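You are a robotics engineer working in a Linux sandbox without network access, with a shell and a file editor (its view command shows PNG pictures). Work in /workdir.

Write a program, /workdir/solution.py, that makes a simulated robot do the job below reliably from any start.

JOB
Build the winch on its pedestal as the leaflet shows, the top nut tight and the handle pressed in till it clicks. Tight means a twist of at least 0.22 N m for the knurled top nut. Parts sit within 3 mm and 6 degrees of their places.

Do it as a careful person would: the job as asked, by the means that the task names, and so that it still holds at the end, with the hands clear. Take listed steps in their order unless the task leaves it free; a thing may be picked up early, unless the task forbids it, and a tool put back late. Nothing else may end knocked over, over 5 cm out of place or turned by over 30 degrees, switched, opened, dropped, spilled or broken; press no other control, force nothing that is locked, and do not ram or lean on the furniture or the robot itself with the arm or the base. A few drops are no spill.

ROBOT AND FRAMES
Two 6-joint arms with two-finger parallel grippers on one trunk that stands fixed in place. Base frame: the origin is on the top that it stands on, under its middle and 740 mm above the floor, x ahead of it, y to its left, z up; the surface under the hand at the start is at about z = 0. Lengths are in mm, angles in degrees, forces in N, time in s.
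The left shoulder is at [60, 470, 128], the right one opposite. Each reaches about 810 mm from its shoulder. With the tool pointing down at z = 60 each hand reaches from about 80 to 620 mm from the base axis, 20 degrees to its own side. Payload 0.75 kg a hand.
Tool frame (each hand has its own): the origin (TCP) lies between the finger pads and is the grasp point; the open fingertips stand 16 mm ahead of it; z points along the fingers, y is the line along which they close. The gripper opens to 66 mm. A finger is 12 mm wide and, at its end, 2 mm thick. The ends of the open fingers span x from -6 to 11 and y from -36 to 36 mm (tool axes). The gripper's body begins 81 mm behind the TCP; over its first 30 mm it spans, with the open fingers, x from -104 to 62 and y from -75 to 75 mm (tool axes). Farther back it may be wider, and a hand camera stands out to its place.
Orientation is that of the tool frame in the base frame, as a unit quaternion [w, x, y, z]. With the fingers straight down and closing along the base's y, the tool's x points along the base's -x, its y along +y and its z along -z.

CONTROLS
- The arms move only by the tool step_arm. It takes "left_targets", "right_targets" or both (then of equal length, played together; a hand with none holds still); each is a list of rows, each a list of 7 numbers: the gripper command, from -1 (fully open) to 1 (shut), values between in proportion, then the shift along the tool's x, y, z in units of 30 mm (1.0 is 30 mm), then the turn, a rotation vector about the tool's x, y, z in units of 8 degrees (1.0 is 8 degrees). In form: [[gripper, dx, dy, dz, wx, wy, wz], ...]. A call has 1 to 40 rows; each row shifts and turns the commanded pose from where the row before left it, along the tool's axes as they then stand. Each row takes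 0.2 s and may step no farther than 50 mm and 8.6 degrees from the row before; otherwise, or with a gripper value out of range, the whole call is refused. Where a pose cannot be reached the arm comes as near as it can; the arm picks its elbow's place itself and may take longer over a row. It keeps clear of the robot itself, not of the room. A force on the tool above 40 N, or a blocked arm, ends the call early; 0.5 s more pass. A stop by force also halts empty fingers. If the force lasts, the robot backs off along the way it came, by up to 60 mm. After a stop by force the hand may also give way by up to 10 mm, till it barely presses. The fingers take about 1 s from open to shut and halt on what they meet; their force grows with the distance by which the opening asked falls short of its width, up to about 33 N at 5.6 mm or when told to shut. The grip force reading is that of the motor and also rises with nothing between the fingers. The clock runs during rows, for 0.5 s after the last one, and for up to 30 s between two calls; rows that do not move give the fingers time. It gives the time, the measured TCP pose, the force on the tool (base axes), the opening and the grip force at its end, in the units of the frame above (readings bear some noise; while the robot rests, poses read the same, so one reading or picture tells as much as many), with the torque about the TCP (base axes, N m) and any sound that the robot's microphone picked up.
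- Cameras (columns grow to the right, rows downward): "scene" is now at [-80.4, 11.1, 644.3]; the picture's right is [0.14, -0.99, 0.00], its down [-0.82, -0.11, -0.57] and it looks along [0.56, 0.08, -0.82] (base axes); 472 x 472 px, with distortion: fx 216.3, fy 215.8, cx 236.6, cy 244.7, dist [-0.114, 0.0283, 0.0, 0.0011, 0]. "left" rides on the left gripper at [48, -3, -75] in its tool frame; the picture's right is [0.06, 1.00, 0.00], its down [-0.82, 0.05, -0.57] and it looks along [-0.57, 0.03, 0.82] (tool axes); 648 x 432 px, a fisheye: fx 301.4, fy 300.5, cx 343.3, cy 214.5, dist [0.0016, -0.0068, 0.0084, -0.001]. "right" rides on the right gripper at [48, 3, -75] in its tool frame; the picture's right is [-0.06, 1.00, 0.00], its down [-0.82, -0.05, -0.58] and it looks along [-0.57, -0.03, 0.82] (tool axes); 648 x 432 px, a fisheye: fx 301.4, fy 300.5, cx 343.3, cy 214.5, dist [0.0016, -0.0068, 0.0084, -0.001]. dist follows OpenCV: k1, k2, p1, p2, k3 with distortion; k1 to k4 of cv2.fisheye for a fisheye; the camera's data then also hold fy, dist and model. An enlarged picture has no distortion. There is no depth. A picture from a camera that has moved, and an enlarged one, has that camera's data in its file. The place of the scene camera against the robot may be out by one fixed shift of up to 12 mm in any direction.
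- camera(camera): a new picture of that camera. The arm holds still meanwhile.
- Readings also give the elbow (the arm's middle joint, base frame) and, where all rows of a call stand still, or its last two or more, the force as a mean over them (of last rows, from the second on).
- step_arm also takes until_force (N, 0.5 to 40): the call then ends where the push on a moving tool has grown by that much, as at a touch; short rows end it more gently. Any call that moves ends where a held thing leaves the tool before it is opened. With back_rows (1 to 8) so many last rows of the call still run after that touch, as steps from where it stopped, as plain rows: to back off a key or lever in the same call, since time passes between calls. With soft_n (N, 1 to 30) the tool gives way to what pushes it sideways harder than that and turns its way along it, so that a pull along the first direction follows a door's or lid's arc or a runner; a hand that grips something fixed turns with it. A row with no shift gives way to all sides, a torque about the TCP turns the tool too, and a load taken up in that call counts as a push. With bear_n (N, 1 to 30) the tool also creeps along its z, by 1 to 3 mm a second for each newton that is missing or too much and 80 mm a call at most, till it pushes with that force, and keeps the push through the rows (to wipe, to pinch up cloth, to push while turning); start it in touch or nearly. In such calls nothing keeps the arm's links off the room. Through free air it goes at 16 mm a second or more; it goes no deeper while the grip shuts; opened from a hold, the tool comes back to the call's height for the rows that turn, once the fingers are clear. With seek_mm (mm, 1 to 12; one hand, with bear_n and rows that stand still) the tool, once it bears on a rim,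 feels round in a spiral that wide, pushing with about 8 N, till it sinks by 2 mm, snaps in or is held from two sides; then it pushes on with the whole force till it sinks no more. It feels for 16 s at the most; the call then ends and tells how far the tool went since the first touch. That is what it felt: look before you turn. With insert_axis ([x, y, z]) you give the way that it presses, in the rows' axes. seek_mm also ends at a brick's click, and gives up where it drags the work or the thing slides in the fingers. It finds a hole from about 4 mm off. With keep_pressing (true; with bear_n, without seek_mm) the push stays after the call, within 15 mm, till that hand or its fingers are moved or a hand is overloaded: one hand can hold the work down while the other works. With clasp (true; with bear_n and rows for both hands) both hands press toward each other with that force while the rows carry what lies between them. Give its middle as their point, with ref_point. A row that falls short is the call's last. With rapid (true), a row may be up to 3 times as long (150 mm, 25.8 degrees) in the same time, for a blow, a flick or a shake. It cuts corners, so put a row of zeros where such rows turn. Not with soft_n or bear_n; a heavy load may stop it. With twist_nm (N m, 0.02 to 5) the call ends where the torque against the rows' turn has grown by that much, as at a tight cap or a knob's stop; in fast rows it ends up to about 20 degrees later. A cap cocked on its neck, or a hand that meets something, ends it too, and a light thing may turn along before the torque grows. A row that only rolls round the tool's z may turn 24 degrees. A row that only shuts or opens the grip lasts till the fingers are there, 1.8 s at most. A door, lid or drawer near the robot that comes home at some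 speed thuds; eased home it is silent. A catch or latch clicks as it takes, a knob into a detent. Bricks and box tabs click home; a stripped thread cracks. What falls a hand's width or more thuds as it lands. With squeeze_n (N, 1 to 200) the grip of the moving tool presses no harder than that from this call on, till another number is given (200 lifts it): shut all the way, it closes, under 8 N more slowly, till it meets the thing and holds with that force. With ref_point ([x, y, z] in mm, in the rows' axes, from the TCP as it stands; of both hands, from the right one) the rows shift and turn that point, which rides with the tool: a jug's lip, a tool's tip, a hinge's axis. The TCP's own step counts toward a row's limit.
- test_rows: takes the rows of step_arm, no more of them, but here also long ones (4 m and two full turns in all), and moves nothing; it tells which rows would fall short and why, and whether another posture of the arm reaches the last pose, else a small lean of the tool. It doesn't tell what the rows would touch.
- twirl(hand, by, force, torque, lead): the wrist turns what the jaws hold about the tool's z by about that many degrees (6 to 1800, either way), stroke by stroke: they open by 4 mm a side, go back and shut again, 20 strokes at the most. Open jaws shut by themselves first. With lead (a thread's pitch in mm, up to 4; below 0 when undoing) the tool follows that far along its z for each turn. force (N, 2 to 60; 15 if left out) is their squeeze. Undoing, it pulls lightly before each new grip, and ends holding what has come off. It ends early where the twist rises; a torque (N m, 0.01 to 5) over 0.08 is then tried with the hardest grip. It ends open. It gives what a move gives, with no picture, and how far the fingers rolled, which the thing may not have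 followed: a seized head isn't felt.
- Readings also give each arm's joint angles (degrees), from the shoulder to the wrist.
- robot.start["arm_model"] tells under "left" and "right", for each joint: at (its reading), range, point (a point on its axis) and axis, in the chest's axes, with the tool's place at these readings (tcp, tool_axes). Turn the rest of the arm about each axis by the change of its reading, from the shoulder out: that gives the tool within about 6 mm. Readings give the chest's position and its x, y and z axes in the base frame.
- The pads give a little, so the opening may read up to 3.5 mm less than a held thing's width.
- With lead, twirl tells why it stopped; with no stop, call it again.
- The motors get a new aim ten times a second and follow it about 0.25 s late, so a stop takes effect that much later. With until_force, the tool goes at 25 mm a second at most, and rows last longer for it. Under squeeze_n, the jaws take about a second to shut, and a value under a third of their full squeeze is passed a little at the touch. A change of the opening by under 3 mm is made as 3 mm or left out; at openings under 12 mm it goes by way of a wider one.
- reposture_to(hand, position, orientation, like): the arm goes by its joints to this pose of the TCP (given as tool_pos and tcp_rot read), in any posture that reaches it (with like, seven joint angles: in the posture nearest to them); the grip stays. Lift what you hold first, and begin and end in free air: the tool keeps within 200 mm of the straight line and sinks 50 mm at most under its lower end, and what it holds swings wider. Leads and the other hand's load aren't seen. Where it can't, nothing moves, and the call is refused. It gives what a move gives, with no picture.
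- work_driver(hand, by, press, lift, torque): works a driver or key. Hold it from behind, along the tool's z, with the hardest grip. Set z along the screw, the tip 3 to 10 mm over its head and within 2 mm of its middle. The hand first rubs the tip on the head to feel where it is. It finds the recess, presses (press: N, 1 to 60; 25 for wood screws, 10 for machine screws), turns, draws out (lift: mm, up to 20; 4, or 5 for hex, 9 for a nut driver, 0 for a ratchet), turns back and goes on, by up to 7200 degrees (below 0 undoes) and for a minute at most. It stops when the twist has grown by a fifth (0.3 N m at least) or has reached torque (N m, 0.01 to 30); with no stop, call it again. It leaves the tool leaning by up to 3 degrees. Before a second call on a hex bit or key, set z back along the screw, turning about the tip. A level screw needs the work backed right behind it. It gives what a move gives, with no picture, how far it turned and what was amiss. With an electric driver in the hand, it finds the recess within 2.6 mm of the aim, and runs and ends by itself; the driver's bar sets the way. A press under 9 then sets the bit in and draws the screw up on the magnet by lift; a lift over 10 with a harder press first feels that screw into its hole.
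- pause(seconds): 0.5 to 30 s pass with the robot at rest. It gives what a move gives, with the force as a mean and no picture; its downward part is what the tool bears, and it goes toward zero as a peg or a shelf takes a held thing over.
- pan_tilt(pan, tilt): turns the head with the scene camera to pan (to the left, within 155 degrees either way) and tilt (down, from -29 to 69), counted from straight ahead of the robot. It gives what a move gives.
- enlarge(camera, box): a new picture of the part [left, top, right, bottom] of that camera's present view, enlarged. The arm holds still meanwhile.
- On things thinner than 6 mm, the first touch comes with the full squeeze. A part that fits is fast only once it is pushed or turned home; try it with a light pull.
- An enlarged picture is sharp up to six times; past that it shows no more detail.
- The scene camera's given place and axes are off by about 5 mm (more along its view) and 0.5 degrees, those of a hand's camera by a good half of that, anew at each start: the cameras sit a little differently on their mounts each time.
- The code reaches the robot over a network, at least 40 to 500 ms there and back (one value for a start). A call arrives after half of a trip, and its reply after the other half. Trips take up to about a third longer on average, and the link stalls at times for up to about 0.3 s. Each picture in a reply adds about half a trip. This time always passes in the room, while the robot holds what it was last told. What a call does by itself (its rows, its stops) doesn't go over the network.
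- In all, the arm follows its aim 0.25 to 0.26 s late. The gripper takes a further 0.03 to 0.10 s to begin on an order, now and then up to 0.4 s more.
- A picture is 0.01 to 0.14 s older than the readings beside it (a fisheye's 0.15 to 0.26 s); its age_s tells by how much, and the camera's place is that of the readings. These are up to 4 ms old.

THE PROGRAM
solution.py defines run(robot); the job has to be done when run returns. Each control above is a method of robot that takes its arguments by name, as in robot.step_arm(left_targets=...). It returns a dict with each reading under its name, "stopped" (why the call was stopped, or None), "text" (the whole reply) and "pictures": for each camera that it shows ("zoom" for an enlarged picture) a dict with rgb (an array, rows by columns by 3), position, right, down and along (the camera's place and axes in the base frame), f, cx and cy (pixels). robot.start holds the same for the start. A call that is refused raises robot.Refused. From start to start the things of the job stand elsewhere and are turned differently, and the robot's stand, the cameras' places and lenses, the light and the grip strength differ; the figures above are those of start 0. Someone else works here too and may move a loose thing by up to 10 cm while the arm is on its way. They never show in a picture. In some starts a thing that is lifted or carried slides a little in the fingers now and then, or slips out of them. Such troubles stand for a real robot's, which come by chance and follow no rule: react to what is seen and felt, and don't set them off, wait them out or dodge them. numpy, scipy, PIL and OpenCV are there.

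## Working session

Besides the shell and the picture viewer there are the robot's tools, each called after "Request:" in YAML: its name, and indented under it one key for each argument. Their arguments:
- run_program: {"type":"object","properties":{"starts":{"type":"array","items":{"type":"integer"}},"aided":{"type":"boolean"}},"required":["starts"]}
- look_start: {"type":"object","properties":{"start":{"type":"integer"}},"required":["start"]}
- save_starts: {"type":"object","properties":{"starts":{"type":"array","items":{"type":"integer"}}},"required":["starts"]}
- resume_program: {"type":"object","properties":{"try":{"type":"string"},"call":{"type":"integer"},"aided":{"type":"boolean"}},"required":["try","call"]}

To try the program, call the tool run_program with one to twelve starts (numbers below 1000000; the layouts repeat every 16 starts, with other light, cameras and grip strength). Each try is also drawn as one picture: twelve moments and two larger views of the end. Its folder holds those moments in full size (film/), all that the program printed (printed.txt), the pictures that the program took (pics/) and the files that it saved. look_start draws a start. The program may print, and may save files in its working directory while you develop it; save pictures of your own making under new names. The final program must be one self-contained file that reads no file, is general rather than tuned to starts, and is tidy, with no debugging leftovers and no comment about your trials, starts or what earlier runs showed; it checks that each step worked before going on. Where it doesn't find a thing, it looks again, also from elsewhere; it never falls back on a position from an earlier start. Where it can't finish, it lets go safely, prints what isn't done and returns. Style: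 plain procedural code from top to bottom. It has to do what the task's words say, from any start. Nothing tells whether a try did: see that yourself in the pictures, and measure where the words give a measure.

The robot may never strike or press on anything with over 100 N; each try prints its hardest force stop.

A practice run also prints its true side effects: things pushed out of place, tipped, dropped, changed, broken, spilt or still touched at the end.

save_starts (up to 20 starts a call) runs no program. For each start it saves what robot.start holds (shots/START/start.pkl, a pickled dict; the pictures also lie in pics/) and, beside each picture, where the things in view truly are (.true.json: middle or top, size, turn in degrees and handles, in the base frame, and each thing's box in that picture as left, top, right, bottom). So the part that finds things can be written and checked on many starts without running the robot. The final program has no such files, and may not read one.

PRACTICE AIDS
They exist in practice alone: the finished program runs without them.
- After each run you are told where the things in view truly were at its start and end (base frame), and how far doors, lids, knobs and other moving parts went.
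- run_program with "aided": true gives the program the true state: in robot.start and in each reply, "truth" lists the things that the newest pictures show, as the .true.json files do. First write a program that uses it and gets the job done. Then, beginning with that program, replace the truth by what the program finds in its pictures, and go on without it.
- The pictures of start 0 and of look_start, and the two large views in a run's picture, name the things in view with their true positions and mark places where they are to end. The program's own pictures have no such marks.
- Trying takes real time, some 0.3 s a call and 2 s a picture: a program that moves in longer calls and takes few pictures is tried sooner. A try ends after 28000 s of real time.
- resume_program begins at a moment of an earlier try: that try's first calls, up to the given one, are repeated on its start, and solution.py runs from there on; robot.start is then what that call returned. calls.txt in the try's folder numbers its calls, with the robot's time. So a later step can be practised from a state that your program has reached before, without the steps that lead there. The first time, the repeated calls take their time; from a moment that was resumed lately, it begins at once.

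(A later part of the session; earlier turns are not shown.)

```bash
cd /workdir && cat src/00_head.py src/10_geometry.py src/20_arm.py
```

```text
"""Builds the self-tailing winch on its pedestal, part by part as the leaflet shows."""
import itertools
import re

import cv2
import numpy as np
from numpy.linalg import inv, norm
from scipy.optimize import least_squares
from scipy.spatial.distance import cdist
from scipy.spatial.transform import Rotation
from debug import *  #D

# ---------------------------------------------------------------- the robot
HANDS = ('left', 'right')
OTHER = {'left': 'right', 'right': 'left'}
SHOULDER = {'left': np.array([60., 470, 128]), 'right': np.array([60., -470, 128])}
TURN_SIGN = {'left': -1, 'right': 1}
UPPER_ARM, FOREARM, HAND_LENGTH = (60, 0, 300), 300, 200
JOINT_RANGE = np.array([[-60, -100, 16, -150, 14, -174], [150, 68, 176, 150, 125, 174]])
PARK_POSTURE = np.array([5., -35, 108, 0, 100, 0])
HEAD_POSES = ((0, 58), (15, 52), (-15, 52))
MIDDLE_POSTURE = np.array([45., -10, 75, 0, 100, 0])
JOINT_SETS = np.array(list(itertools.product((0, 1), repeat=6)))[1:]
FREE_AIR = 28
ESCAPE_STEPS = np.array([12 * np.array(step) / norm(step) for step in itertools.product((-1, 0, 1), (-1, 0, 1), (0, 1))
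                         if any(step)])
# The joints give under weight: the links' weights (kg), each joint's softness, and its play, unloaded and per degree of sag.
LINK_WEIGHTS = (0.24, 0.3, 0.67)
SOFTNESS = np.array([0, 0.137, 0.0865, 0.42, 0.324, 0])
PLAY = np.array([[0.26, 0.06, 0.27, 0.13, 0.12, 0.22], [0, 0.47, 0.3, 0.05, 0, 0]])
JITTER = np.array([0.08, 0.1, 0.12, 0.12, 0.15, 0.15])
# How far the six joint readings, the shoulder's place and the camera's seat may be out.
ERROR_SPREAD = np.array([3.] * 6 + [12, 12, 5] + [5] * 3 + [1.2] * 3)
MAP_SCALE = 1.5
FAINTEST_EDGE = 0.004
SEARCH_PATTERN = [(0, 0)] * 2 + [(r * np.cos(a), r * np.sin(a)) for r, n in ((1.3, 6), (2.6, 10))
                                 for a in np.arange(n) * 2 * np.pi / n]

# The gripping face of a finger (x, z in the hand's frame), whose end is at z = 16.
PAD = np.array([(-1.9, 16), (8.1, 16), (13, 0), (-7.6, 0)])

# ---------------------------------------------------------------- the pedestal, from the foot of its post
POST_TOP, BOSS_TOP, POCKET_TOP = 183.1, 37.3, 38
BOSSES = ((0, 35), (0, -35))
BASE_POCKETS = ((29.9, 22.1, 141), (-29.9, -22.1, -39))
DRUM_POCKETS = ((0, 26, 180), (0, -26, 0))

# ---------------------------------------------------------------- the parts, each from the middle of its foot
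# section: the cut (radius, height) through a round part, over its top from the inside to the outside.
# width: across the fingers.  bite: how far the fingers reach down over the top.  leans: of the hand, camera side up.
# turns: the hand's headings against the part.  alike: the turn after which the part looks the same (0: any).
SMALL_LEANS = (35, 40, 30, -30, -40)
TOPPLED_LEANS = (40, 45, -45, -50, -55)
RING_LEANS = (40, 25, 10, 0, -15, -30, -40)
KINDS = {
    'pedestal': dict(section=[(0, 120), (8.39, 120), (8.39, 181.6), (9.65, POST_TOP), (13.73, POST_TOP), (14.95, 181.6),
                              (14.95, 50), (18, 50), (18, 25), (61.9, 25), (61.9, 20)], alike=180),
    'pin': dict(section=[(0, 30), (3, 30), (4, 29), (4, 1)], width=8, bite=10, leans=SMALL_LEANS),
    'gear': dict(section=[(4.25, 0), (4.25, 12), (16, 12), (16, 0)], width=31.5, bite=8, leans=SMALL_LEANS,
                 turns=(11.25,), alike=22.5),
    'pawl': dict(section=[(0, 14), (8.5, 14), (8.5, 0)], width=17, bite=6.5, leans=SMALL_LEANS, turns=(90, -90), alike=360),
    'washer': dict(section=[(15.25, 1), (15.25, 4), (16.25, 5), (24.45, 5), (24.95, 4.5), (24.95, 0.5)], width=50, bite=7,
                   leans=(45,) + RING_LEANS),
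    'cage': dict(section=[(15.35, 1), (15.35, 23), (16.35, 24), (20.5, 24), (21, 23.5), (21, 0.5)], width=42, bite=13,
                 leans=(45,) + RING_LEANS),
    'spacer': dict(section=[(15.3, 1), (15.3, 9), (16.3, 10), (19.95, 10), (20.45, 9.5), (20.45, 0.5)], width=41, bite=7,
                   leans=(45,) + RING_LEANS),
    'drum': dict(section=[(21.3, 31), (21.3, 89), (22.3, 90), (39, 90), (39, 86), (31, 83), (28, 79), (28, 48), (30, 45),
                          (57, 33.5), (59.9, 29.5), (59.9, 0)], width=56, bite=30, leans=(-80,),
                 turns=range(0, 180, 15), alike=180, over='cage', weight=0.5),
    'deep jaw': dict(section=[(15.3, 22), (15.3, 33), (16.3, 34), (21, 34), (22, 33), (22, 24), (42, 19), (42, 0)],
                     width=44, bite=7.5, leans=RING_LEANS),
    'ring': dict(section=[(22.3, 1), (22.3, 8), (23.3, 9), (26.95, 9), (27.45, 8.5), (27.45, 0.5)], width=55, bite=6.5,
                 leans=RING_LEANS),
    'flat jaw': dict(section=[(15.3, 1), (15.3, 14), (16.3, 15), (21, 15), (22, 14), (22, 6.3), (42, 4.5), (42, 1)],
                     width=44, bite=6.5, leans=RING_LEANS),
    'feeder': dict(section=[(15.25, 1), (15.25, 8), (16.25, 9), (22.45, 9), (22.95, 8.5), (22.95, 0.5)], width=46, bite=6.5,
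                   leans=RING_LEANS, turns=(0, 25, -25, 50, -50, 180, 155, -155, 130, -130), alike=360),
    'nut': dict(section=[(15.3, 1), (15.3, 11), (16.3, 12), (24.45, 12), (25, 11.5), (25, 0.5)], width=50.5, bite=8,
                leans=(0, -8, -15, 15, -25, 25, -40)),
    'spindle': dict(section=[(0, 104), (8.6, 104), (8.6, 121), (9.6, 122), (11.95, 122), (12.45, 121.5), (12.45, 100),
                             (8, 100), (8, 1)], width=25, bite=13, leans=(-20, -40, 0, 20, 40, 45, -50), over='nut',
                    weight=0.2),
    'handle': dict(section=[(0, 30), (12, 30), (16, 26), (16, 14), (8.3, 14), (8.3, 1), (7, -0.4)], width=19.5, bite=15,
                   leans=(0, -12, 15, -25, 30, -40, 45, -55, 60), turns=(0, 180), alike=360, over='spindle', weight=0.3),
    'knob': dict(section=[(0, 122), (9, 122), (16, 116), (13.3, 106), (15.5, 79), (14, 43)]),
}
# The handle's bar from the head to the knob (x, half width, underside, top), and where along it its weight lies.
BAR = np.array([(13, 11, 16, 28), (178, 8.5, 29, 41)])
KNOB, BALANCE = 192, 128
PAWL_TOP = [(-8, 1.55), (-6, 3.63), (-2.85, 3.63), (7.25, 1.47)]
PAWL_SIDE = [(-8.5, 1.7), (-6.2, 4), (-2.8, 4), (8.5, 1.6)]
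POCKET_RIMS = ([(-10, 2.5), (-6.7, 5.5), (-2.6, 5.5), (10, 2.9)], [(-11.2, 3), (-7.2, 6.7), (-2.5, 6.7), (11.2, 3.8)])

# ---------------------------------------------------------------- how things look
# A colour is its tones less those of the mat round about, and how much they vary.
COLOURS = {
    'steel': ((0.05, 0.3, 0.04), (0.35, 0.12, 0.08)), 'white': ((0.35, 0.3, 0.03), (0.22, 0.1, 0.08)),
    'grey': ((-0.15, 0.3, 0.02), (0.3, 0.1, 0.08)), 'black': ((-0.45, 0.29, 0), (0.22, 0.15, 0.08)),
    'brass': ((-0.12, 0.55, 0.38), (0.3, 0.15, 0.12)), 'yellow': ((0.05, 0.41, 0.47), (0.25, 0.12, 0.12)),
    'blue': ((-0.08, -0.1, -0.26), (0.3, 0.15, 0.1)), 'red': ((-0.2, 1, 0.06), (0.4, 0.3, 0.15)),
    'wood': ((0.14, 0.39, 0.18), (0.3, 0.12, 0.08)), 'mat': ((0, 0, 0), (0.3, 0.1, 0.1)),
}
# Stripes of a colour, with their half width: rings (radius, height) and lines (from, to).
STRIPES = {
    'drum': [('grey', 8, 31, 90), ('grey', 14, 44, 39)],
    'handle': [('red', 13, (KNOB, 0, 46), (KNOB, 0, 118)), ('steel', 8, (20, 0, 24), (180, 0, 36)),
               ('steel', 9, (0, 0, 6), (0, 0, 26))],
    'spindle': [('steel', 5, (0, 0, 10), (0, 0, 112))],
    'deep jaw': [('black', 12, 29, 22)], 'flat jaw': [('black', 12, 29, 6)], 'cage': [('black', 4, 18, 24)],
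    'ring': [('yellow', 3, 25, 9)], 'nut': [('brass', 5, 20, 12)], 'gear': [('brass', 5, 9, 12)],
    'washer': [('white', 5, 20, 5)], 'spacer': [('blue', 3, 18, 10)],
    'feeder': [('steel', 4, 19, 9), ('steel', 5, (28, 0, 4), (50, 0, 4))],
    'pawl': [('steel', 3, (-6, 0, 14), (3, 0, 14))], 'pin': [('steel', 3, 0.5, 30)],
}
# The holders and the leaflet as obstacles (see block), and how parts rest in the rack (y, z, roll).
FURNITURE = {
    'rack': [[0, -46, 0, 27, 69, 0, 19], [0, -152, 0, 27, 39, 0, 6], [0, -146, 0, 27, 3, 0, 12], [0, -169, 0, 27, 3, 0, 12],
             [0, 0, 0, 0, 0, 16, 40]],
    'stand': [[0, 0, 0, 0, 0, 21, 22], [0, 0, 0, 23, 23, 0, 4], [0, 85, 0, 12, 70, 0, 5], [0, 158, 0, 12, 9, 0, 34]],
    'leaflet': [[100 + z / 4, 0, 0, 100 - z / 4, 210, 0, z + 15] for z in range(0, 265, 20)],
}
IN_RACK = {'washer': [(-159, 12, 0), (-141, 11.5, -18), (-177, 11.5, 18)], 'spindle': [(0, 4, 0)]}
BIGGEST_FIRST = (['leaflet'], ['rack'], ['drum'], ['handle'], ['stand'], ['spindle', 'deep jaw', 'flat jaw'],
                 ['cage', 'ring', 'nut', 'gear', 'washer', 'spacer', 'feeder'], ['pawl', 'pin'])

# ---------------------------------------------------------------- the leaflet's steps
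# The part, what carries it, its seat there (x, y, z, turn), and the heights over the seat at which it is clear of
# the work, at which its close fit begins, and at which it may be let go.
DROPS = (2, 10, 20, 35, 50)
STEPS = [dict(zip(('kind', 'on', 'seat', 'clear', 'entry', 'release'), row)) for row in [
    *[('pin', 'pedestal', (x, y, 25, 0), 12.3, 12.3, (1,)) for x, y in BOSSES],
    *[('gear', 'pedestal', (x, y, BOSS_TOP, 0), 17.7, 17.7, (1,)) for x, y in BOSSES],
    *[('pawl', 'pedestal', (x, y, POCKET_TOP - 5, turn), 5, 5, (1,)) for x, y, turn in BASE_POCKETS],
    *[(kind, 'pedestal', (0, 0, z, 0), POST_TOP - z, POST_TOP - z, DROPS)
      for kind, z in (('washer', 52), ('cage', 57), ('spacer', 81), ('cage', 91))],
    ('drum', 'pedestal', (0, 0, 27, 90), 156, 58, (1,)),
    *[('pawl', 'drum', (x, y, 94, turn), 5, 5, (1,)) for x, y, turn in DRUM_POCKETS],
    ('deep jaw', 'pedestal', (0, 0, 117, 0), 66, 45, DROPS[:2]),
    ('ring', 'pedestal', (0, 0, 141, 0), 42, 10, (2, 5)),
    ('flat jaw', 'pedestal', (0, 0, 151, 0), 32, 32, (1,)),
    ('feeder', 'pedestal', (0, 0, 166, 180), 17, 17, (1,)),
    ('nut', 'pedestal', (0, 0, 181, 0), 2, 2, (0,)),
    ('spindle', 'pedestal', (0, 0, 84, 0), 99, 99, (1,)),
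    ('handle', 'pedestal', (0, 0, 192, -90), 14, 14, (2,)),
]]

THREAD_LEAD, NUT_TIGHT, NUT_TWIST = 2, 175, 0.35

ARM, JOB = {}, {}


class Trouble(Exception):
    """A step did not work."""


# ---------------------------------------------------------------- geometry
# Poses are 4 x 4 matrices (or stacks of them), lengths mm, angles degrees.

def about(axis, degrees):
    """The turn about the x, y or z axis (0, 1, 2)."""
    a = np.radians(degrees)
    i, j = (axis + 1) % 3, (axis + 2) % 3
    m = np.zeros(np.shape(a) + (4, 4))
    m[..., axis, axis] = m[..., 3, 3] = 1
    m[..., i, i] = m[..., j, j] = np.cos(a)
    m[..., j, i], m[..., i, j] = np.sin(a), -np.sin(a)
    return m


def shift(x, y, z):
    m = np.tile(np.eye(4), np.broadcast(x, y, z).shape + (1, 1))
    m[..., 0, 3], m[..., 1, 3], m[..., 2, 3] = x, y, z
    return m


def pose(six):
    """The pose of a shift and a rotation vector."""
    m = np.eye(4)
    m[:3, 3] = six[:3]
    m[:3, :3] = cv2.Rodrigues(np.radians(np.asarray(six[3:], float)))[0]
    return m


def six_of(m):
    return np.r_[m[:3, 3], Rotation.from_matrix(m[:3, :3]).as_rotvec(degrees=True)]


def carry(m, points):
    """Points taken through a pose."""
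    points = np.asarray(points, float)
    moved = points @ np.swapaxes(m[..., :3, :3], -1, -2)
    return moved + (m[..., :3, 3] if points.ndim == 1 else m[..., None, :3, 3])


def nudged(m, six, point=(0, 0, 0)):
    """A pose shifted, and turned about a point of its own, along the outer axes."""
    centre = carry(m, point)
    return shift(*centre) @ pose(six) @ shift(*-centre) @ m


def gap(a, b, point=(0, 0, 0)):
    """The nudge that takes pose a to pose b."""
    return np.r_[carry(b, point) - carry(a, point), six_of(b @ inv(a))[3:]]


def wrap(degrees):
    return (degrees + 180) % 360 - 180


def heading(v):
    return np.degrees(np.arctan2(v[..., 1], v[..., 0]))


def lean_of(m):
    """How far a pose's z axis is from upright."""
    return np.degrees(np.arccos(np.clip(m[..., 2, 2], -1, 1)))


def slopes(function, x, step=0.01):
    """A function's value and its derivatives."""
    value = function(x)
    return value, np.stack([(function(x + d) - value) / step for d in step * np.eye(len(x))], -1)


# ---------------------------------------------------------------- the arms' kinematics

def chain(h, q):
    """The elbow, wrist and tool frames at joint angles q."""
    q = np.asarray(q, float)
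    s = TURN_SIGN[h]
    elbow = shift(*SHOULDER[h]) @ about(2, s * q[..., 0]) @ about(1, q[..., 1]) @ shift(*UPPER_ARM)
    wrist = elbow @ about(1, q[..., 2]) @ shift(0, 0, FOREARM)
    tool = wrist @ about(2, s * q[..., 3]) @ about(1, q[..., 4]) @ about(2, s * q[..., 5])
    return elbow, wrist, tool @ shift(0, 0, HAND_LENGTH)


def solve_chain(h, tool):
    """The joint angles of a tool frame; not-a-number beyond the reach."""
    s = TURN_SIGN[h]
    w = tool[..., :3, 3] - HAND_LENGTH * tool[..., :3, 2] - SHOULDER[h]
    upper, offset = norm(UPPER_ARM), np.degrees(np.arctan2(UPPER_ARM[0], UPPER_ARM[2]))
    d = norm(w, axis=-1)
    with np.errstate(invalid='ignore'):
        at_shoulder = np.degrees(np.arccos((upper ** 2 + d ** 2 - FOREARM ** 2) / (2 * upper * d)))
        at_elbow = np.degrees(np.arccos((upper ** 2 + FOREARM ** 2 - d ** 2) / (2 * upper * FOREARM)))
    lift = np.degrees(np.arccos(w[..., 2] / d)) - at_shoulder - offset
    bend = 180 - at_elbow + offset
    m = about(1, -lift - bend) @ about(2, -heading(w)) @ tool
    return np.stack([s * heading(w), lift, bend, s * heading(m[..., :2, 2]), lean_of(m),
                     s * heading(m[..., 2, :2] * [-1, 1])], -1)


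def camera_pose(h, q, errors=None):
    """Where a hand's camera truly is at the joint readings q."""
    e = ARM[h]['errors'] if errors is None else errors
    return shift(*e[6:9]) @ chain(h, q + e[:6])[2] @ ARM[h]['mount'] @ pose(e[9:])


def hand_pose(h, q=None):
    """Where the fingers truly are, now or at the joint readings q."""
    return camera_pose(h, ARM[h]['q'] if q is None else q) @ inv(ARM[h]['eye'])


def joints_for(h, hand):
    """The joint readings at which the fingers truly are at this pose."""
    e = ARM[h]['errors']
    tool = shift(*-e[6:9]) @ hand @ ARM[h]['eye'] @ inv(ARM[h]['mount'] @ pose(e[9:]))
    return solve_chain(h, tool) - e[:6]


def joint_room(q):
    """The degrees left to the nearest joint limit, or till the wrist is over the shoulder; below zero out of reach."""
    lift, bend = np.radians(q[..., 1]), np.radians(q[..., 2])
    outward = UPPER_ARM[0] * np.cos(lift) + UPPER_ARM[2] * np.sin(lift) + FOREARM * np.sin(lift + bend)
    room = np.minimum(q - JOINT_RANGE[0], JOINT_RANGE[1] - q).min(-1)
    return np.nan_to_num(np.minimum(room, (outward - 70) / 4), nan=-90)


def droop(h, q):
    """How far each joint's command lies from its reading at rest, and the friction's play about that."""
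    elbow, wrist, tool = chain(h, q + np.eye(7, 6, -1))
    heights = [elbow[:, 2, 3], wrist[:, 2, 3], carry(tool, (-15, 0, -105))[:, 2], carry(tool, (3, 0, 15))[:, 2]]
    energy = np.r_[LINK_WEIGHTS, ARM[h]['weight']] @ heights
    sag = SOFTNESS * (energy[1:] - energy[0])
    return sag, PLAY[0] + PLAY[1] * abs(sag)


# ---------------------------------------------------------------- moving

def take_readings(reply):
    JOB['clicked'] |= bool(re.search('heard:.*(click|snap)', reply['text']))
    for h, arm in ARM.items():
        tool = shift(*reply[h + '_tool_pos'])
        tool[:3, :3] = Rotation.from_quat(np.roll(reply[h + '_tcp_rot'], -1)).as_matrix()
        arm['q'] = solve_chain(h, tool)
        if joint_room(arm['q']) < -20:
            arm['q'] = np.delete(reply[h + '_joint angles'], 2)
        arm['tool'] = tool
        arm['width'], arm['force'] = reply[h + '_grip_width'], np.array(reply[h + '_force'])
        arm['reply'] = reply  #D


def play(h, aims, **options):
    """Commands a list of joint angles, one a row. Returns why the arm stopped, or None."""
    arm = ARM[h]
    for first in range(0, len(aims), 40):
        part = [arm['aim']] + list(aims[first:first + 40])
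        tools = chain(h, part)[2]
        steps = [six_of(inv(a) @ b) / [30, 30, 30, 8, 8, 8] for a, b in zip(tools, tools[1:])]
        rows = [[arm['grip']] + np.where(abs(step) < 1e-9, 0, step).tolist() for step in steps]
        reply = JOB['robot'].step_arm(**{h + '_targets': rows}, **options)
        arm['aim'] = part[-1]
        take_readings(reply)
        note_call(h, reply)  #D
        stopped = reply['stopped'] or ('out of reach' if 'out of reach' in reply['text'] else None)
        if stopped:
            arm['aim'], arm['adrift'] = arm['q'] + droop(h, arm['q'])[0], True
        if arm['thing'] and ('left the tool' in reply['text'] or arm['width'] < KINDS[arm['thing']['kind']]['width'] / 2):
            kind = arm['thing']['kind']
            part_with(h, pose_of(arm['thing']), 'lost')
            raise Trouble('the %s slipped out' % kind)
        if stopped:
            return stopped
    return None


def spaced(h, way, pace=1.0):
    """Rows along a way of joint angles, each within what a row may step."""
    way = np.array(way)
    fine = np.vstack([way[:1]] + [np.linspace(a, b, 13)[1:] for a, b in zip(way, way[1:])])
    tools = chain(h, fine)[2]
    far = norm(np.diff(tools[:, :3, 3], axis=0), axis=1)
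    turned = np.degrees(norm(np.diff(tools[:, :3, :3], axis=0), axis=(1, 2))) / np.sqrt(2)
    cost = np.max([far / 42, turned / 7.5, abs(np.diff(fine, axis=0)).max(1) / 12], 0) / pace
    total = np.r_[0, np.cumsum(cost + 1e-9)]
    marks = np.linspace(0, total[-1], int(total[-1]) + 2)[1:]
    return list(np.stack([np.interp(marks, total, column) for column in fine.T], 1))


def follow(h, way, pace=1.0, wait=2, **options):
    """Leads the joints' readings along a way, allowing for sag and friction. At the end each joint is aimed at the
    middle of its play, where it does not creep."""
    arm = ARM[h]
    bias = np.clip(arm['bias'], -1, 1)
    aims, last = [arm['aim']], arm['q']
    for q in way:
        sag, slack = droop(h, q)
        aims.append(q + sag + bias + slack * np.clip((q - last) / 0.3, -1, 1))
        last = q
    stopped = play(h, spaced(h, aims, pace) + aims[-1:] * wait + [last + sag + bias], **options)
    lag = aims[-1] - arm['q'] - sag
    arm['bias'] = bias / 2 if stopped else np.clip(bias, lag - slack, lag + slack)
    return stopped


def line(h, start, goal):
    """The joint readings along a straight move of the hand."""
    change = gap(start, goal)
    count = 1 + int(max(norm(change[:3]) / 12, norm(change[3:]) / 5))
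    return joints_for(h, np.array([nudged(start, change * k / count) for k in range(1, count + 1)]))


def glide(h, goal, pace=0.5, wait=2):
    way = line(h, hand_pose(h), goal)
    if joint_room(way).min() < -3:
        raise Trouble('the %s arm cannot reach' % h)
    return follow(h, way, pace, wait)


def creep(h, goal, point, tolerance):
    """One small correction toward a hand pose. Friction and the motors' jitter make every joint that moves
    miss a little, so only those move that are worth it; the others are aimed at the middle of their play."""
    arm = ARM[h]
    q = arm['q']
    sag, slack = droop(h, q)
    miss, effect = slopes(lambda x: gap(goal, hand_pose(h, x), point) / tolerance, q)
    best = None
    for moving in JOINT_SETS:
        part = effect * moving
        change = -np.linalg.solve(part.T @ part + 0.3 * np.eye(6), part.T @ miss)
        cost = norm(miss + effect @ change) ** 2 + norm(part * JITTER) ** 2
        if best is None or cost < best[0]:
            best = cost, change
    rest = q + best[1] + sag + arm['bias']
    aim = rest + slack * np.sign(best[1].round(4))
    stopped = play(h, spaced(h, [arm['aim'], aim], 0.25) + [aim] * 2 + [rest])
    lag, moved = aim - arm['q'] - sag, arm['q'] - q
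    bias = np.where(abs(moved) > 0.08, 0.5 * (arm['bias'] + lag - slack * np.sign(moved)), arm['bias'])
    arm['bias'] = np.clip(bias, lag - slack, lag + slack)
    note_creep(h, best[1], moved, arm['bias'])  #D
    return stopped


def settle(h, goal, point=(0, 0, 0), across=0.5, up=1.0, turn=0.8, tries=12):
    """Brings a point of the hand to its place at this pose. Tells whether it got within the tolerances."""
    tolerance = np.array([across, across, up, turn, turn, turn])
    for attempt in range(tries + 1):
        miss = gap(goal, hand_pose(h), point) / tolerance
        note_settle(h, attempt, miss * tolerance)  #D
        if max(norm(miss[:2]), abs(miss[2:]).max()) < 1 + 0.6 * attempt / tries:
            return True
        if attempt == tries or creep(h, goal, point, tolerance):
            return False


def set_fingers(h, width, **options):
    """Opens the fingers to a width; at 0 they shut on what is between them."""
    arm = ARM[h]
    arm['grip'] = float(np.clip(1 - width / 33, -1, 1))
    play(h, [arm['aim']] * 2, **options)


def reposture(h, q):
    """Goes by the robot's own joint move, after which the commanded pose is known exactly."""
    tool = chain(h, q)[2]
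    take_readings(JOB['robot'].reposture_to(
        hand=h, position=tool[:3, 3].tolist(), like=np.insert(q, 2, 0).tolist(),
        orientation=np.roll(Rotation.from_matrix(tool[:3, :3]).as_quat(), 1).tolist()))
    ARM[h].update(aim=np.array(q, float), adrift=False)
```

```bash
cd /workdir && cat src/30_paths.py src/40_vision.py
```

```text
# ---------------------------------------------------------------- keeping clear
# An obstacle is an upright rounded block: x, y, turn, half length, half width, rounding, top.

def block(x, y, radius, top, turn=0, length=0, width=0):
    return [x, y, turn, length, width, radius, top]


def hand_balls(width):
    """Balls (x, y, z, radius) that stand for a gripper with its fingers this far apart."""
    balls = []
    for z in (16, 10, 3, -5, -14, -24, -34, -45):
        k = (16 - z) / 61
        for x in np.linspace(-4 - 22 * k, 9 + 20 * k, 3 + int(4 * k)):
            balls += [(x, s * (width / 2 + t), z, 0) for s in (-1, 1) for t in (0, 2.5 + 21.5 * k)]
    balls += [(x, s * (width / 2 + t), -58, 0) for x in (-19, 0, 19) for s in (-1, 1) for t in (0, 12, 24)]
    balls += [(x, y, z, 0) for x, z in ((19, -70), (0, -70), (-19, -70), (30, -94), (-30, -94))
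              for y in np.linspace(-75, 75, 13)]
    balls += [(x, y, z, 0) for x, z in ((-87, -90), (-95, -93), (-104, -113), (-68, -130), (-70, -97), (-50, -100))
              for y in (-22, -7, 7, 22)]
    balls += [(x, y, z, 0) for x, z in ((54, -70), (63, -83), (50, -93), (41, -80)) for y in (-11, 0, 11)]
    balls += [(0, y, -115, 33) for y in (-15, 15)] + [(0, 0, z, 36) for z in (-145, -175, -200, -225)]
    return np.array(balls, float)


def distances(balls, obstacles):
    """How far each ball is from the nearest obstacle."""
    o = np.array(obstacles, float).reshape(-1, 7)
    flat = balls.reshape(-1, 4)
    near = flat[:, 2] - flat[:, 3]
    for x, y, turn, length, width, radius, top in o:
        size = np.hypot(length, width) + radius + 80
        k = np.flatnonzero((abs(flat[:, 0] - x) < size) & (abs(flat[:, 1] - y) < size) & (flat[:, 2] < top + 80))
        local = abs((flat[k, :2] - (x, y)) @ about(2, turn)[:2, :2])
        side = norm(np.maximum(local - (length, width), 0), axis=1) - radius
        above = flat[k, 2] - top
        apart = np.where((side > 0) & (above > 0), np.hypot(side, above), np.maximum(side, above))
        near[k] = np.minimum(near[k], apart - flat[k, 3])
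    return near.reshape(balls.shape[:-1])


def arm_balls(h, q, width, load=None):
    """The balls of a hand, of what it holds and of its forearm, at a stack of joint readings."""
    own = hand_balls(width) if load is None else np.vstack([hand_balls(width), load])
    elbow, wrist, _ = chain(h, q + ARM[h]['errors'][:6])
    forearm = np.stack([elbow[:, :3, 3] * k + wrist[:, :3, 3] * (1 - k) for k in np.linspace(0.15, 1, 6)], 1)
    centres = np.concatenate([carry(hand_pose(h, q), own[:, :3]), forearm + ARM[h]['errors'][6:9]], 1)
    radii = np.broadcast_to(np.r_[own[:, 3], [42] * 6], centres.shape[:2])
    return np.dstack([centres, radii])


def present_balls(h):
    return arm_balls(h, ARM[h]['q'][None], ARM[h]['width'], ARM[h]['load'])[0]


def clearance(h, q, width, obstacles, load=None, tips=0, theirs=None):
    """The least distance of an arm from the obstacles, the top and the other arm, for a stack of joint readings.
    The fingers' ends count as so much (tips) farther off; theirs are the other arm's balls, if not its present ones."""
    q = np.atleast_2d(q)
    clear = np.full(len(q), -99.0)
    ok = joint_room(q) > -10
    if ok.any():
        balls = arm_balls(h, q[ok], width, load)
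        apart = distances(balls, obstacles)
        own = hand_balls(width)
        apart[:, :len(own)] += tips * np.clip((own[:, 2] + 20) / 30, 0, 1)
        clear[ok] = apart.min(1)
    theirs = present_balls(OTHER[h]) if theirs is None else theirs
    if ok.any() and len(theirs):
        theirs = np.vstack([theirs[theirs[:, 3] > 0], theirs[::5]])
        mine = np.concatenate([balls[:, ::4], balls[:, -12:]], 1)
        between = cdist(mine[..., :3].reshape(-1, 3), theirs[:, :3]) - theirs[:, 3] - mine[..., 3].reshape(-1, 1)
        clear[ok] = np.minimum(clear[ok], between.reshape(len(mine), -1).min(1) - 20)
    return clear


def risen(h, q, height):
    """A way straight up by this height, drawn in toward the shoulder where the arm's reach ends."""
    start = hand_pose(h, q)
    inward = SHOULDER[h][:2] - start[:2, 3]
    way, drawn = [], 0
    for up in np.arange(20, height + 10, 20):
        pulls = drawn + np.arange(0, 45, 4.0)
        x, y = np.outer(inward / norm(inward), pulls)
        options = joints_for(h, shift(x, y, up) @ start)
        good = (joint_room(options) > min(1, joint_room(q) - 1)) & (abs(options - q).max(1) < 90)
        if not good.any():
            break
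        q, drawn = options[good.argmax()], pulls[good.argmax()]
        way.append(q)
    return way


def escape(h, q, obstacles):
    """A way from the joint readings q out into free air, each step toward the most room."""
    arm = ARM[h]
    way, clear = [q], clearance(h, q, arm['width'], obstacles, arm['load'])[0]
    while clear < FREE_AIR + 4 and len(way) < 20:
        options = joints_for(h, shift(*ESCAPE_STEPS.T) @ hand_pose(h, way[-1]))
        good = (joint_room(options) > min(1, joint_room(q) - 1)) & (abs(options - way[-1]).max(1) < 25)
        clears = np.where(good, clearance(h, options, arm['width'], obstacles, arm['load']), -99)
        best = (clears + 0.25 * ESCAPE_STEPS[:, 2]).argmax()
        if clears[best] < clear - 0.5:
            break
        way.append(options[best])
        clear = clears[best]
    return way


def through(knots):
    return [q for a, b in zip(knots, knots[1:]) for q in np.linspace(a, b, 3 + int(abs(b - a).max() / 2.5))[1:]]


def route(h, goal, obstacles):
    """A clear way to the joint readings goal: straight, or else out, up, across and down."""
    arm = ARM[h]

    def clear_of(way):
        return clearance(h, np.array(way), arm['width'], obstacles, arm['load'])
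    way = through([arm['q'], goal])
    hands = hand_pose(h, np.array(way))[:, :3, 3]
    wanted = [clear_of(q) - 2 + 0.25 * norm(hands - hand_pose(h, q)[:3, 3], axis=1) for q in (arm['q'], goal)]
    if (clear_of(way) > np.minimum(FREE_AIR, np.min(wanted, 0))).all():
        return way
    out, back = escape(h, arm['q'], obstacles), escape(h, goal, obstacles)
    wanted = min(FREE_AIR, clear_of([out[-1], back[-1]]).min() - 2)
    offsets = np.random.default_rng(0).normal(size=(20, 6)) * np.linspace(3, 25, 20)[:, None]
    offsets[:, 1] -= np.linspace(15, 50, 20)
    vias = np.clip((out[-1] + back[-1]) / 2 + offsets, JOINT_RANGE[0] + 8, JOINT_RANGE[1] - 8)
    best = None
    for via in [[], *vias[:, None], [MIDDLE_POSTURE]]:
        for level in (0, 110, 150, 190, 230, 270, 310) if len(via) == 0 else (0, 250):
            up, down = ([q] + risen(h, q, level - hand_pose(h, q)[2, 3]) for q in (out[-1], back[-1]))
            way = up[1:] + through([up[-1], *via, down[-1]]) + down[-2::-1]
            clear = clear_of(way).min()
            if best is None or clear > best[0]:
                best = clear, out[1:] + way + back[-2::-1]
            if clear >= wanted:
                return best[1]
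    if best[0] < min(12, wanted):
        raise Trouble('no clear way for the %s arm' % h)
    return best[1]


def travel(h, goal):
    """Takes an arm through free air to the joint readings goal."""
    arm = ARM[h]
    if arm['adrift']:
        reposture(h, arm['aim'])
    stopped = follow(h, route(h, goal, all_obstacles()), 0.7 if arm['load'] is not None else 1.0, 3)
    if stopped:
        raise Trouble('the %s arm was stopped on its way: %s' % (h, stopped))


def park(h):
    if abs(ARM[h]['q'] - PARK_POSTURE).max() > 5:
        travel(h, PARK_POSTURE)


# ---------------------------------------------------------------- cameras

def given_pose(picture):
    m = shift(*picture['position'])
    u, _, v = np.linalg.svd(np.array([picture['right'], picture['down'], picture['along']], float).T)
    m[:3, :3] = u @ v
    return m


def project(picture, points):
    """The pixels of points given in the camera's own frame."""
    x, y, z = points[..., 0], points[..., 1], points[..., 2]
    k = picture.get('dist')
    if picture.get('model') == 'fisheye':
        r = np.hypot(x, y) + 1e-9
        angle = np.arctan2(r, z)
        scale = angle * np.polyval([k[3], k[2], k[1], k[0], 1], angle ** 2) / r
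        u, v = x * scale, y * scale
    else:
        u, v = x / np.maximum(z, 1e-3), y / np.maximum(z, 1e-3)
        if k is not None:
            r2 = np.minimum(u * u + v * v, 4)
            scale = np.polyval([k[4], k[1], k[0], 1], r2)
            u, v = (u * scale + 2 * k[2] * u * v + k[3] * (r2 + 2 * u * u),
                    v * scale + 2 * k[3] * u * v + k[2] * (r2 + 2 * v * v))
    return np.stack([picture['f'] * u + picture['cx'], picture.get('fy', picture['f']) * v + picture['cy']], -1)


def pixels(picture, points):
    """The pixels of points of the room."""
    return project(picture, carry(inv(picture['pose']), points))


def snap(camera, points=None, margin=10):
    """A new picture; with points (in the camera's own frame), an enlarged one that takes them in."""
    if points is None:
        reply = JOB['robot'].camera(camera=camera)
    else:
        whole = JOB['lens'][camera]
        size = np.array(whole['rgb'].shape[1::-1])
        spots = np.clip(project(whole, np.asarray(points, float)), 0, size)
        half = np.clip(np.ptp(spots, axis=0).max() / 2 + margin, 40, size.min() / 2)
        middle = np.clip((spots.min(0) + spots.max(0)) / 2, half, size - half)
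        reply = JOB['robot'].enlarge(camera=camera, box=[int(v) for v in np.r_[middle - half, middle + half]])
    picture = dict(next(iter(reply['pictures'].values())), camera=camera)
    if camera in ARM:
        picture.update(q=ARM[camera]['q'], width=ARM[camera]['width'], pose=camera_pose(camera, ARM[camera]['q']))
    else:
        picture['pose'] = JOB['head_error'] @ given_pose(picture)
    note_picture(picture, reply)  #D
    return picture


def sample(image, spots):
    spots = spots.astype(np.float32)
    return cv2.remap(image, spots[..., 0], spots[..., 1], cv2.INTER_LINEAR, borderMode=cv2.BORDER_REPLICATE)


def tones(picture):
    """Log brightness and two colour differences, in which an edge is as strong in shade as in light."""
    if 'tones' not in picture:
        level = np.log(cv2.GaussianBlur(picture['rgb'].astype(np.float32), (0, 0), 1.0) + 4) / 2
        picture['tones'] = np.dstack([level.mean(2), 1.5 * (level[..., 0] - level[..., 1]), level[..., 1] - level[..., 2]])
    return picture['tones']


# ---------------------------------------------------------------- fitting a thing's edges to pictures
# Edges are rows of a point and the direction of the edge there, in the thing's own frame.

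def circle(radius, z, centre=(0, 0), count=40):
    a = (np.arange(count) + 0.5) * 2 * np.pi / count
    return np.c_[centre[0] + radius * np.cos(a), centre[1] + radius * np.sin(a), np.full(count, z),
                 -np.sin(a), np.cos(a), np.zeros(count)]


def segment(a, b, count=8):
    a, b = np.array(a, float), np.array(b, float)
    return np.c_[a + (np.arange(count)[:, None] + 0.5) / count * (b - a), np.tile((b - a) / norm(b - a), (count, 1))]


def polygon(corners, z, spacing=1.5):
    corners = np.c_[corners, np.full(len(corners), z)]
    return np.vstack([segment(a, b, 1 + int(norm(b - a) / spacing)) for a, b in zip(corners, np.roll(corners, -1, 0))])


def flanks(low, high, eye, count=10):
    """The two outlines, seen from the eye, of an upright cylinder or cone between two circles (radius, height)."""
    (r0, z0), (r1, z1) = low, high
    at_eye = r0 + (r1 - r0) * (eye[2] - z0) / (z1 - z0)
    spread = np.degrees(np.arccos(np.clip(at_eye / (norm(eye[:2]) + 1e-9), -1, 1)))
    ways = [about(2, heading(eye) + s * spread)[:2, 0] for s in (-1, 1)]
    return np.vstack([segment([*r0 * way, z0], [*r1 * way, z1], count) for way in ways])


def behind(points, eye, radius, low, high, centre=(0, 0)):
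    """Which points an upright cylinder hides from the eye."""
    ray, start = eye - points[:, :3], points[:, :2] - centre
    a, b = (ray[:, :2] ** 2).sum(1) + 1e-9, (start * ray[:, :2]).sum(1)
    square = b * b - a * ((start ** 2).sum(1) - radius ** 2)
    root = np.sqrt(np.maximum(square, 0))
    levels = np.sort((np.array([low, high]) - points[:, 2:3]) / (ray[:, 2:] + 1e-9), axis=1)
    enter = np.maximum(np.maximum((-b - root) / a, levels[:, 0]), 0)
    return (square > 0) & (np.minimum(np.minimum((root - b) / a, levels[:, 1]), 1) > enter)


def edge_pixels(picture, seen, edges):
    """Where edges lie in a picture, and their normals; seen is the thing's pose in the camera's frame."""
    spots = project(picture, carry(seen, edges[:, :3]))
    along = project(picture, carry(seen, edges[:, :3] + 0.1 * edges[:, 3:6])) - spots
    along /= norm(along, axis=1, keepdims=True) + 1e-12
    return spots, along[:, ::-1] * [-1, 1]


def uncovered(picture, spots, border=4):
    """Which pixels lie in the picture and are not behind the camera's own fingers."""
    height, width = picture['rgb'].shape[:2]
    inside = ((spots > border) & (spots < (width - border - 1, height - border - 1))).all(-1)
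    if 'fingers' not in picture:
        picture['fingers'] = finger_mask(picture)
    return inside & (picture['fingers'][np.clip(spots[..., 1], 0, height - 1).astype(int),
                                        np.clip(spots[..., 0], 0, width - 1).astype(int)] == 0)


def nearest_edges(picture, spots, normals, reach):
    """How far along each normal the likeliest edge of the picture lies, and its strength."""
    steps = np.arange(-reach - 2, reach + 3.0)
    across = spots[:, None] + steps[:, None] * normals[:, None]
    strip = sum(sample(tones(picture), across + k * normals[:, None, ::-1] * [-1, 1]) for k in (-2, 0, 2)) / 3
    slope = norm(strip[:, 2:] - strip[:, :-2], axis=2) / 2
    peaks = (slope[:, 1:-1] >= slope[:, 2:]) & (slope[:, 1:-1] > slope[:, :-2])
    score = peaks * np.sqrt(slope[:, 1:-1]) * np.exp(-(steps[2:-2] / reach) ** 2)
    rows, best = np.arange(len(spots)), score.argmax(1) + 1
    before, top, after = slope[rows, best - 1], slope[rows, best], slope[rows, best + 1]
    offset = steps[best + 1] + np.clip(0.5 * (before - after) / (before - 2 * top + after - 1e-12), -0.5, 0.5)
    return offset, top * (score.max(1) > 0)


def fit_edges(pictures, edges_from, seen_in, x, spread, reaches=(10, 6, 4, 3), prior=None):
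    """Fits the numbers x so that a thing's edges lie on those of the pictures. seen_in(x, picture) is the thing's
    pose in the camera's frame, edges_from(eye, picture) its visible edges, spread how far x may be from the prior.
    Returns x, the share of the visible edges that were met, their number, and what the pictures tell about x."""
    x = np.array(x, float)
    prior = x.copy() if prior is None else prior
    stiffness = np.diag(1 / np.asarray(spread, float) ** 2)
    for reach in reaches:
        misses, effects, count = [np.zeros(0)], [np.zeros((0, len(x)))], 0
        for picture in pictures:
            seen = seen_in(x, picture)
            edges = edges_from(inv(seen)[:3, 3], picture)
            spots, normals = edge_pixels(picture, seen, edges)
            keep = uncovered(picture, spots)
            if not keep.any():
                continue
            edges, spots, normals = edges[keep], spots[keep], normals[keep]
            offset, strength = nearest_edges(picture, spots, normals, reach)
            effect = slopes(lambda y: (project(picture, carry(seen_in(y, picture), edges[:, :3])) * normals).sum(1), x)[1]
            misses.append(-offset[strength > FAINTEST_EDGE])
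            effects.append(effect[strength > FAINTEST_EDGE])
            count += len(edges)
        miss, effect, change = np.concatenate(misses), np.vstack(effects), np.zeros(len(x))
        for scale in np.linspace(reach / 2, reach / 5, 8):
            weight = 1 / (1 + ((miss + effect @ change) / scale) ** 2) ** 2
            told = effect.T @ (effect * weight[:, None])
            change = -np.linalg.solve(told + stiffness, effect.T @ (weight * miss) + stiffness @ (x - prior))
        x += change
    return x, (abs(miss + effect @ change) < 1.2).sum() / max(count, 1), count, told


def slide_to_match(picture, guesses, edges, reach):
    """Of some guesses at a thing's pose in the camera's frame, the one that matches the picture best when it is
    slid by up to reach pixels. Returns its index, the slide and the match."""
    shrink = max(1.0, reach / 30)
    key = ('ridges', round(shrink, 1))
    shrink = key[1]
    if key not in picture:
        small = cv2.resize(tones(picture), None, fx=1 / shrink, fy=1 / shrink, interpolation=cv2.INTER_AREA)
        small = cv2.GaussianBlur(small, (0, 0), 1.0)
        free = uncovered(picture, (np.dstack(np.meshgrid(*map(np.arange, small.shape[1::-1]))) + 0.5) * shrink)
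        gx, gy = cv2.Sobel(small, -1, 1, 0) / 8, cv2.Sobel(small, -1, 0, 1) / 8
        picture[key] = []
        for a in np.arange(8) * np.pi / 8:
            ridge = norm(gx * np.float32(np.cos(a)) + gy * np.float32(np.sin(a)), axis=2)
            ridge /= ridge + 0.02
            picture[key].append(np.pad((ridge - cv2.GaussianBlur(ridge, (0, 0), 6)) * free, 70))
    ridges, r = picture[key], int(reach / shrink) + 1
    best = None
    for index, seen in enumerate(guesses):
        spots, normals = edge_pixels(picture, seen, edges)
        match = np.zeros((2 * r + 1, 2 * r + 1), np.float32)
        corners = np.round((spots + 0.5) / shrink - 0.5).astype(int) + 70 - r
        for (u, v), k in zip(corners, np.round(heading(normals) / 22.5).astype(int) % 8):
            if 0 <= u < ridges[k].shape[1] - 2 * r and 0 <= v < ridges[k].shape[0] - 2 * r:
                match += ridges[k][v:v + 2 * r + 1, u:u + 2 * r + 1]
        v, u = np.unravel_index(match.argmax(), match.shape)
        if best is None or match[v, u] / len(edges) > best[2]:
            best = index, np.array([u - r, v - r]) * shrink, match[v, u] / len(edges)
    return best
```

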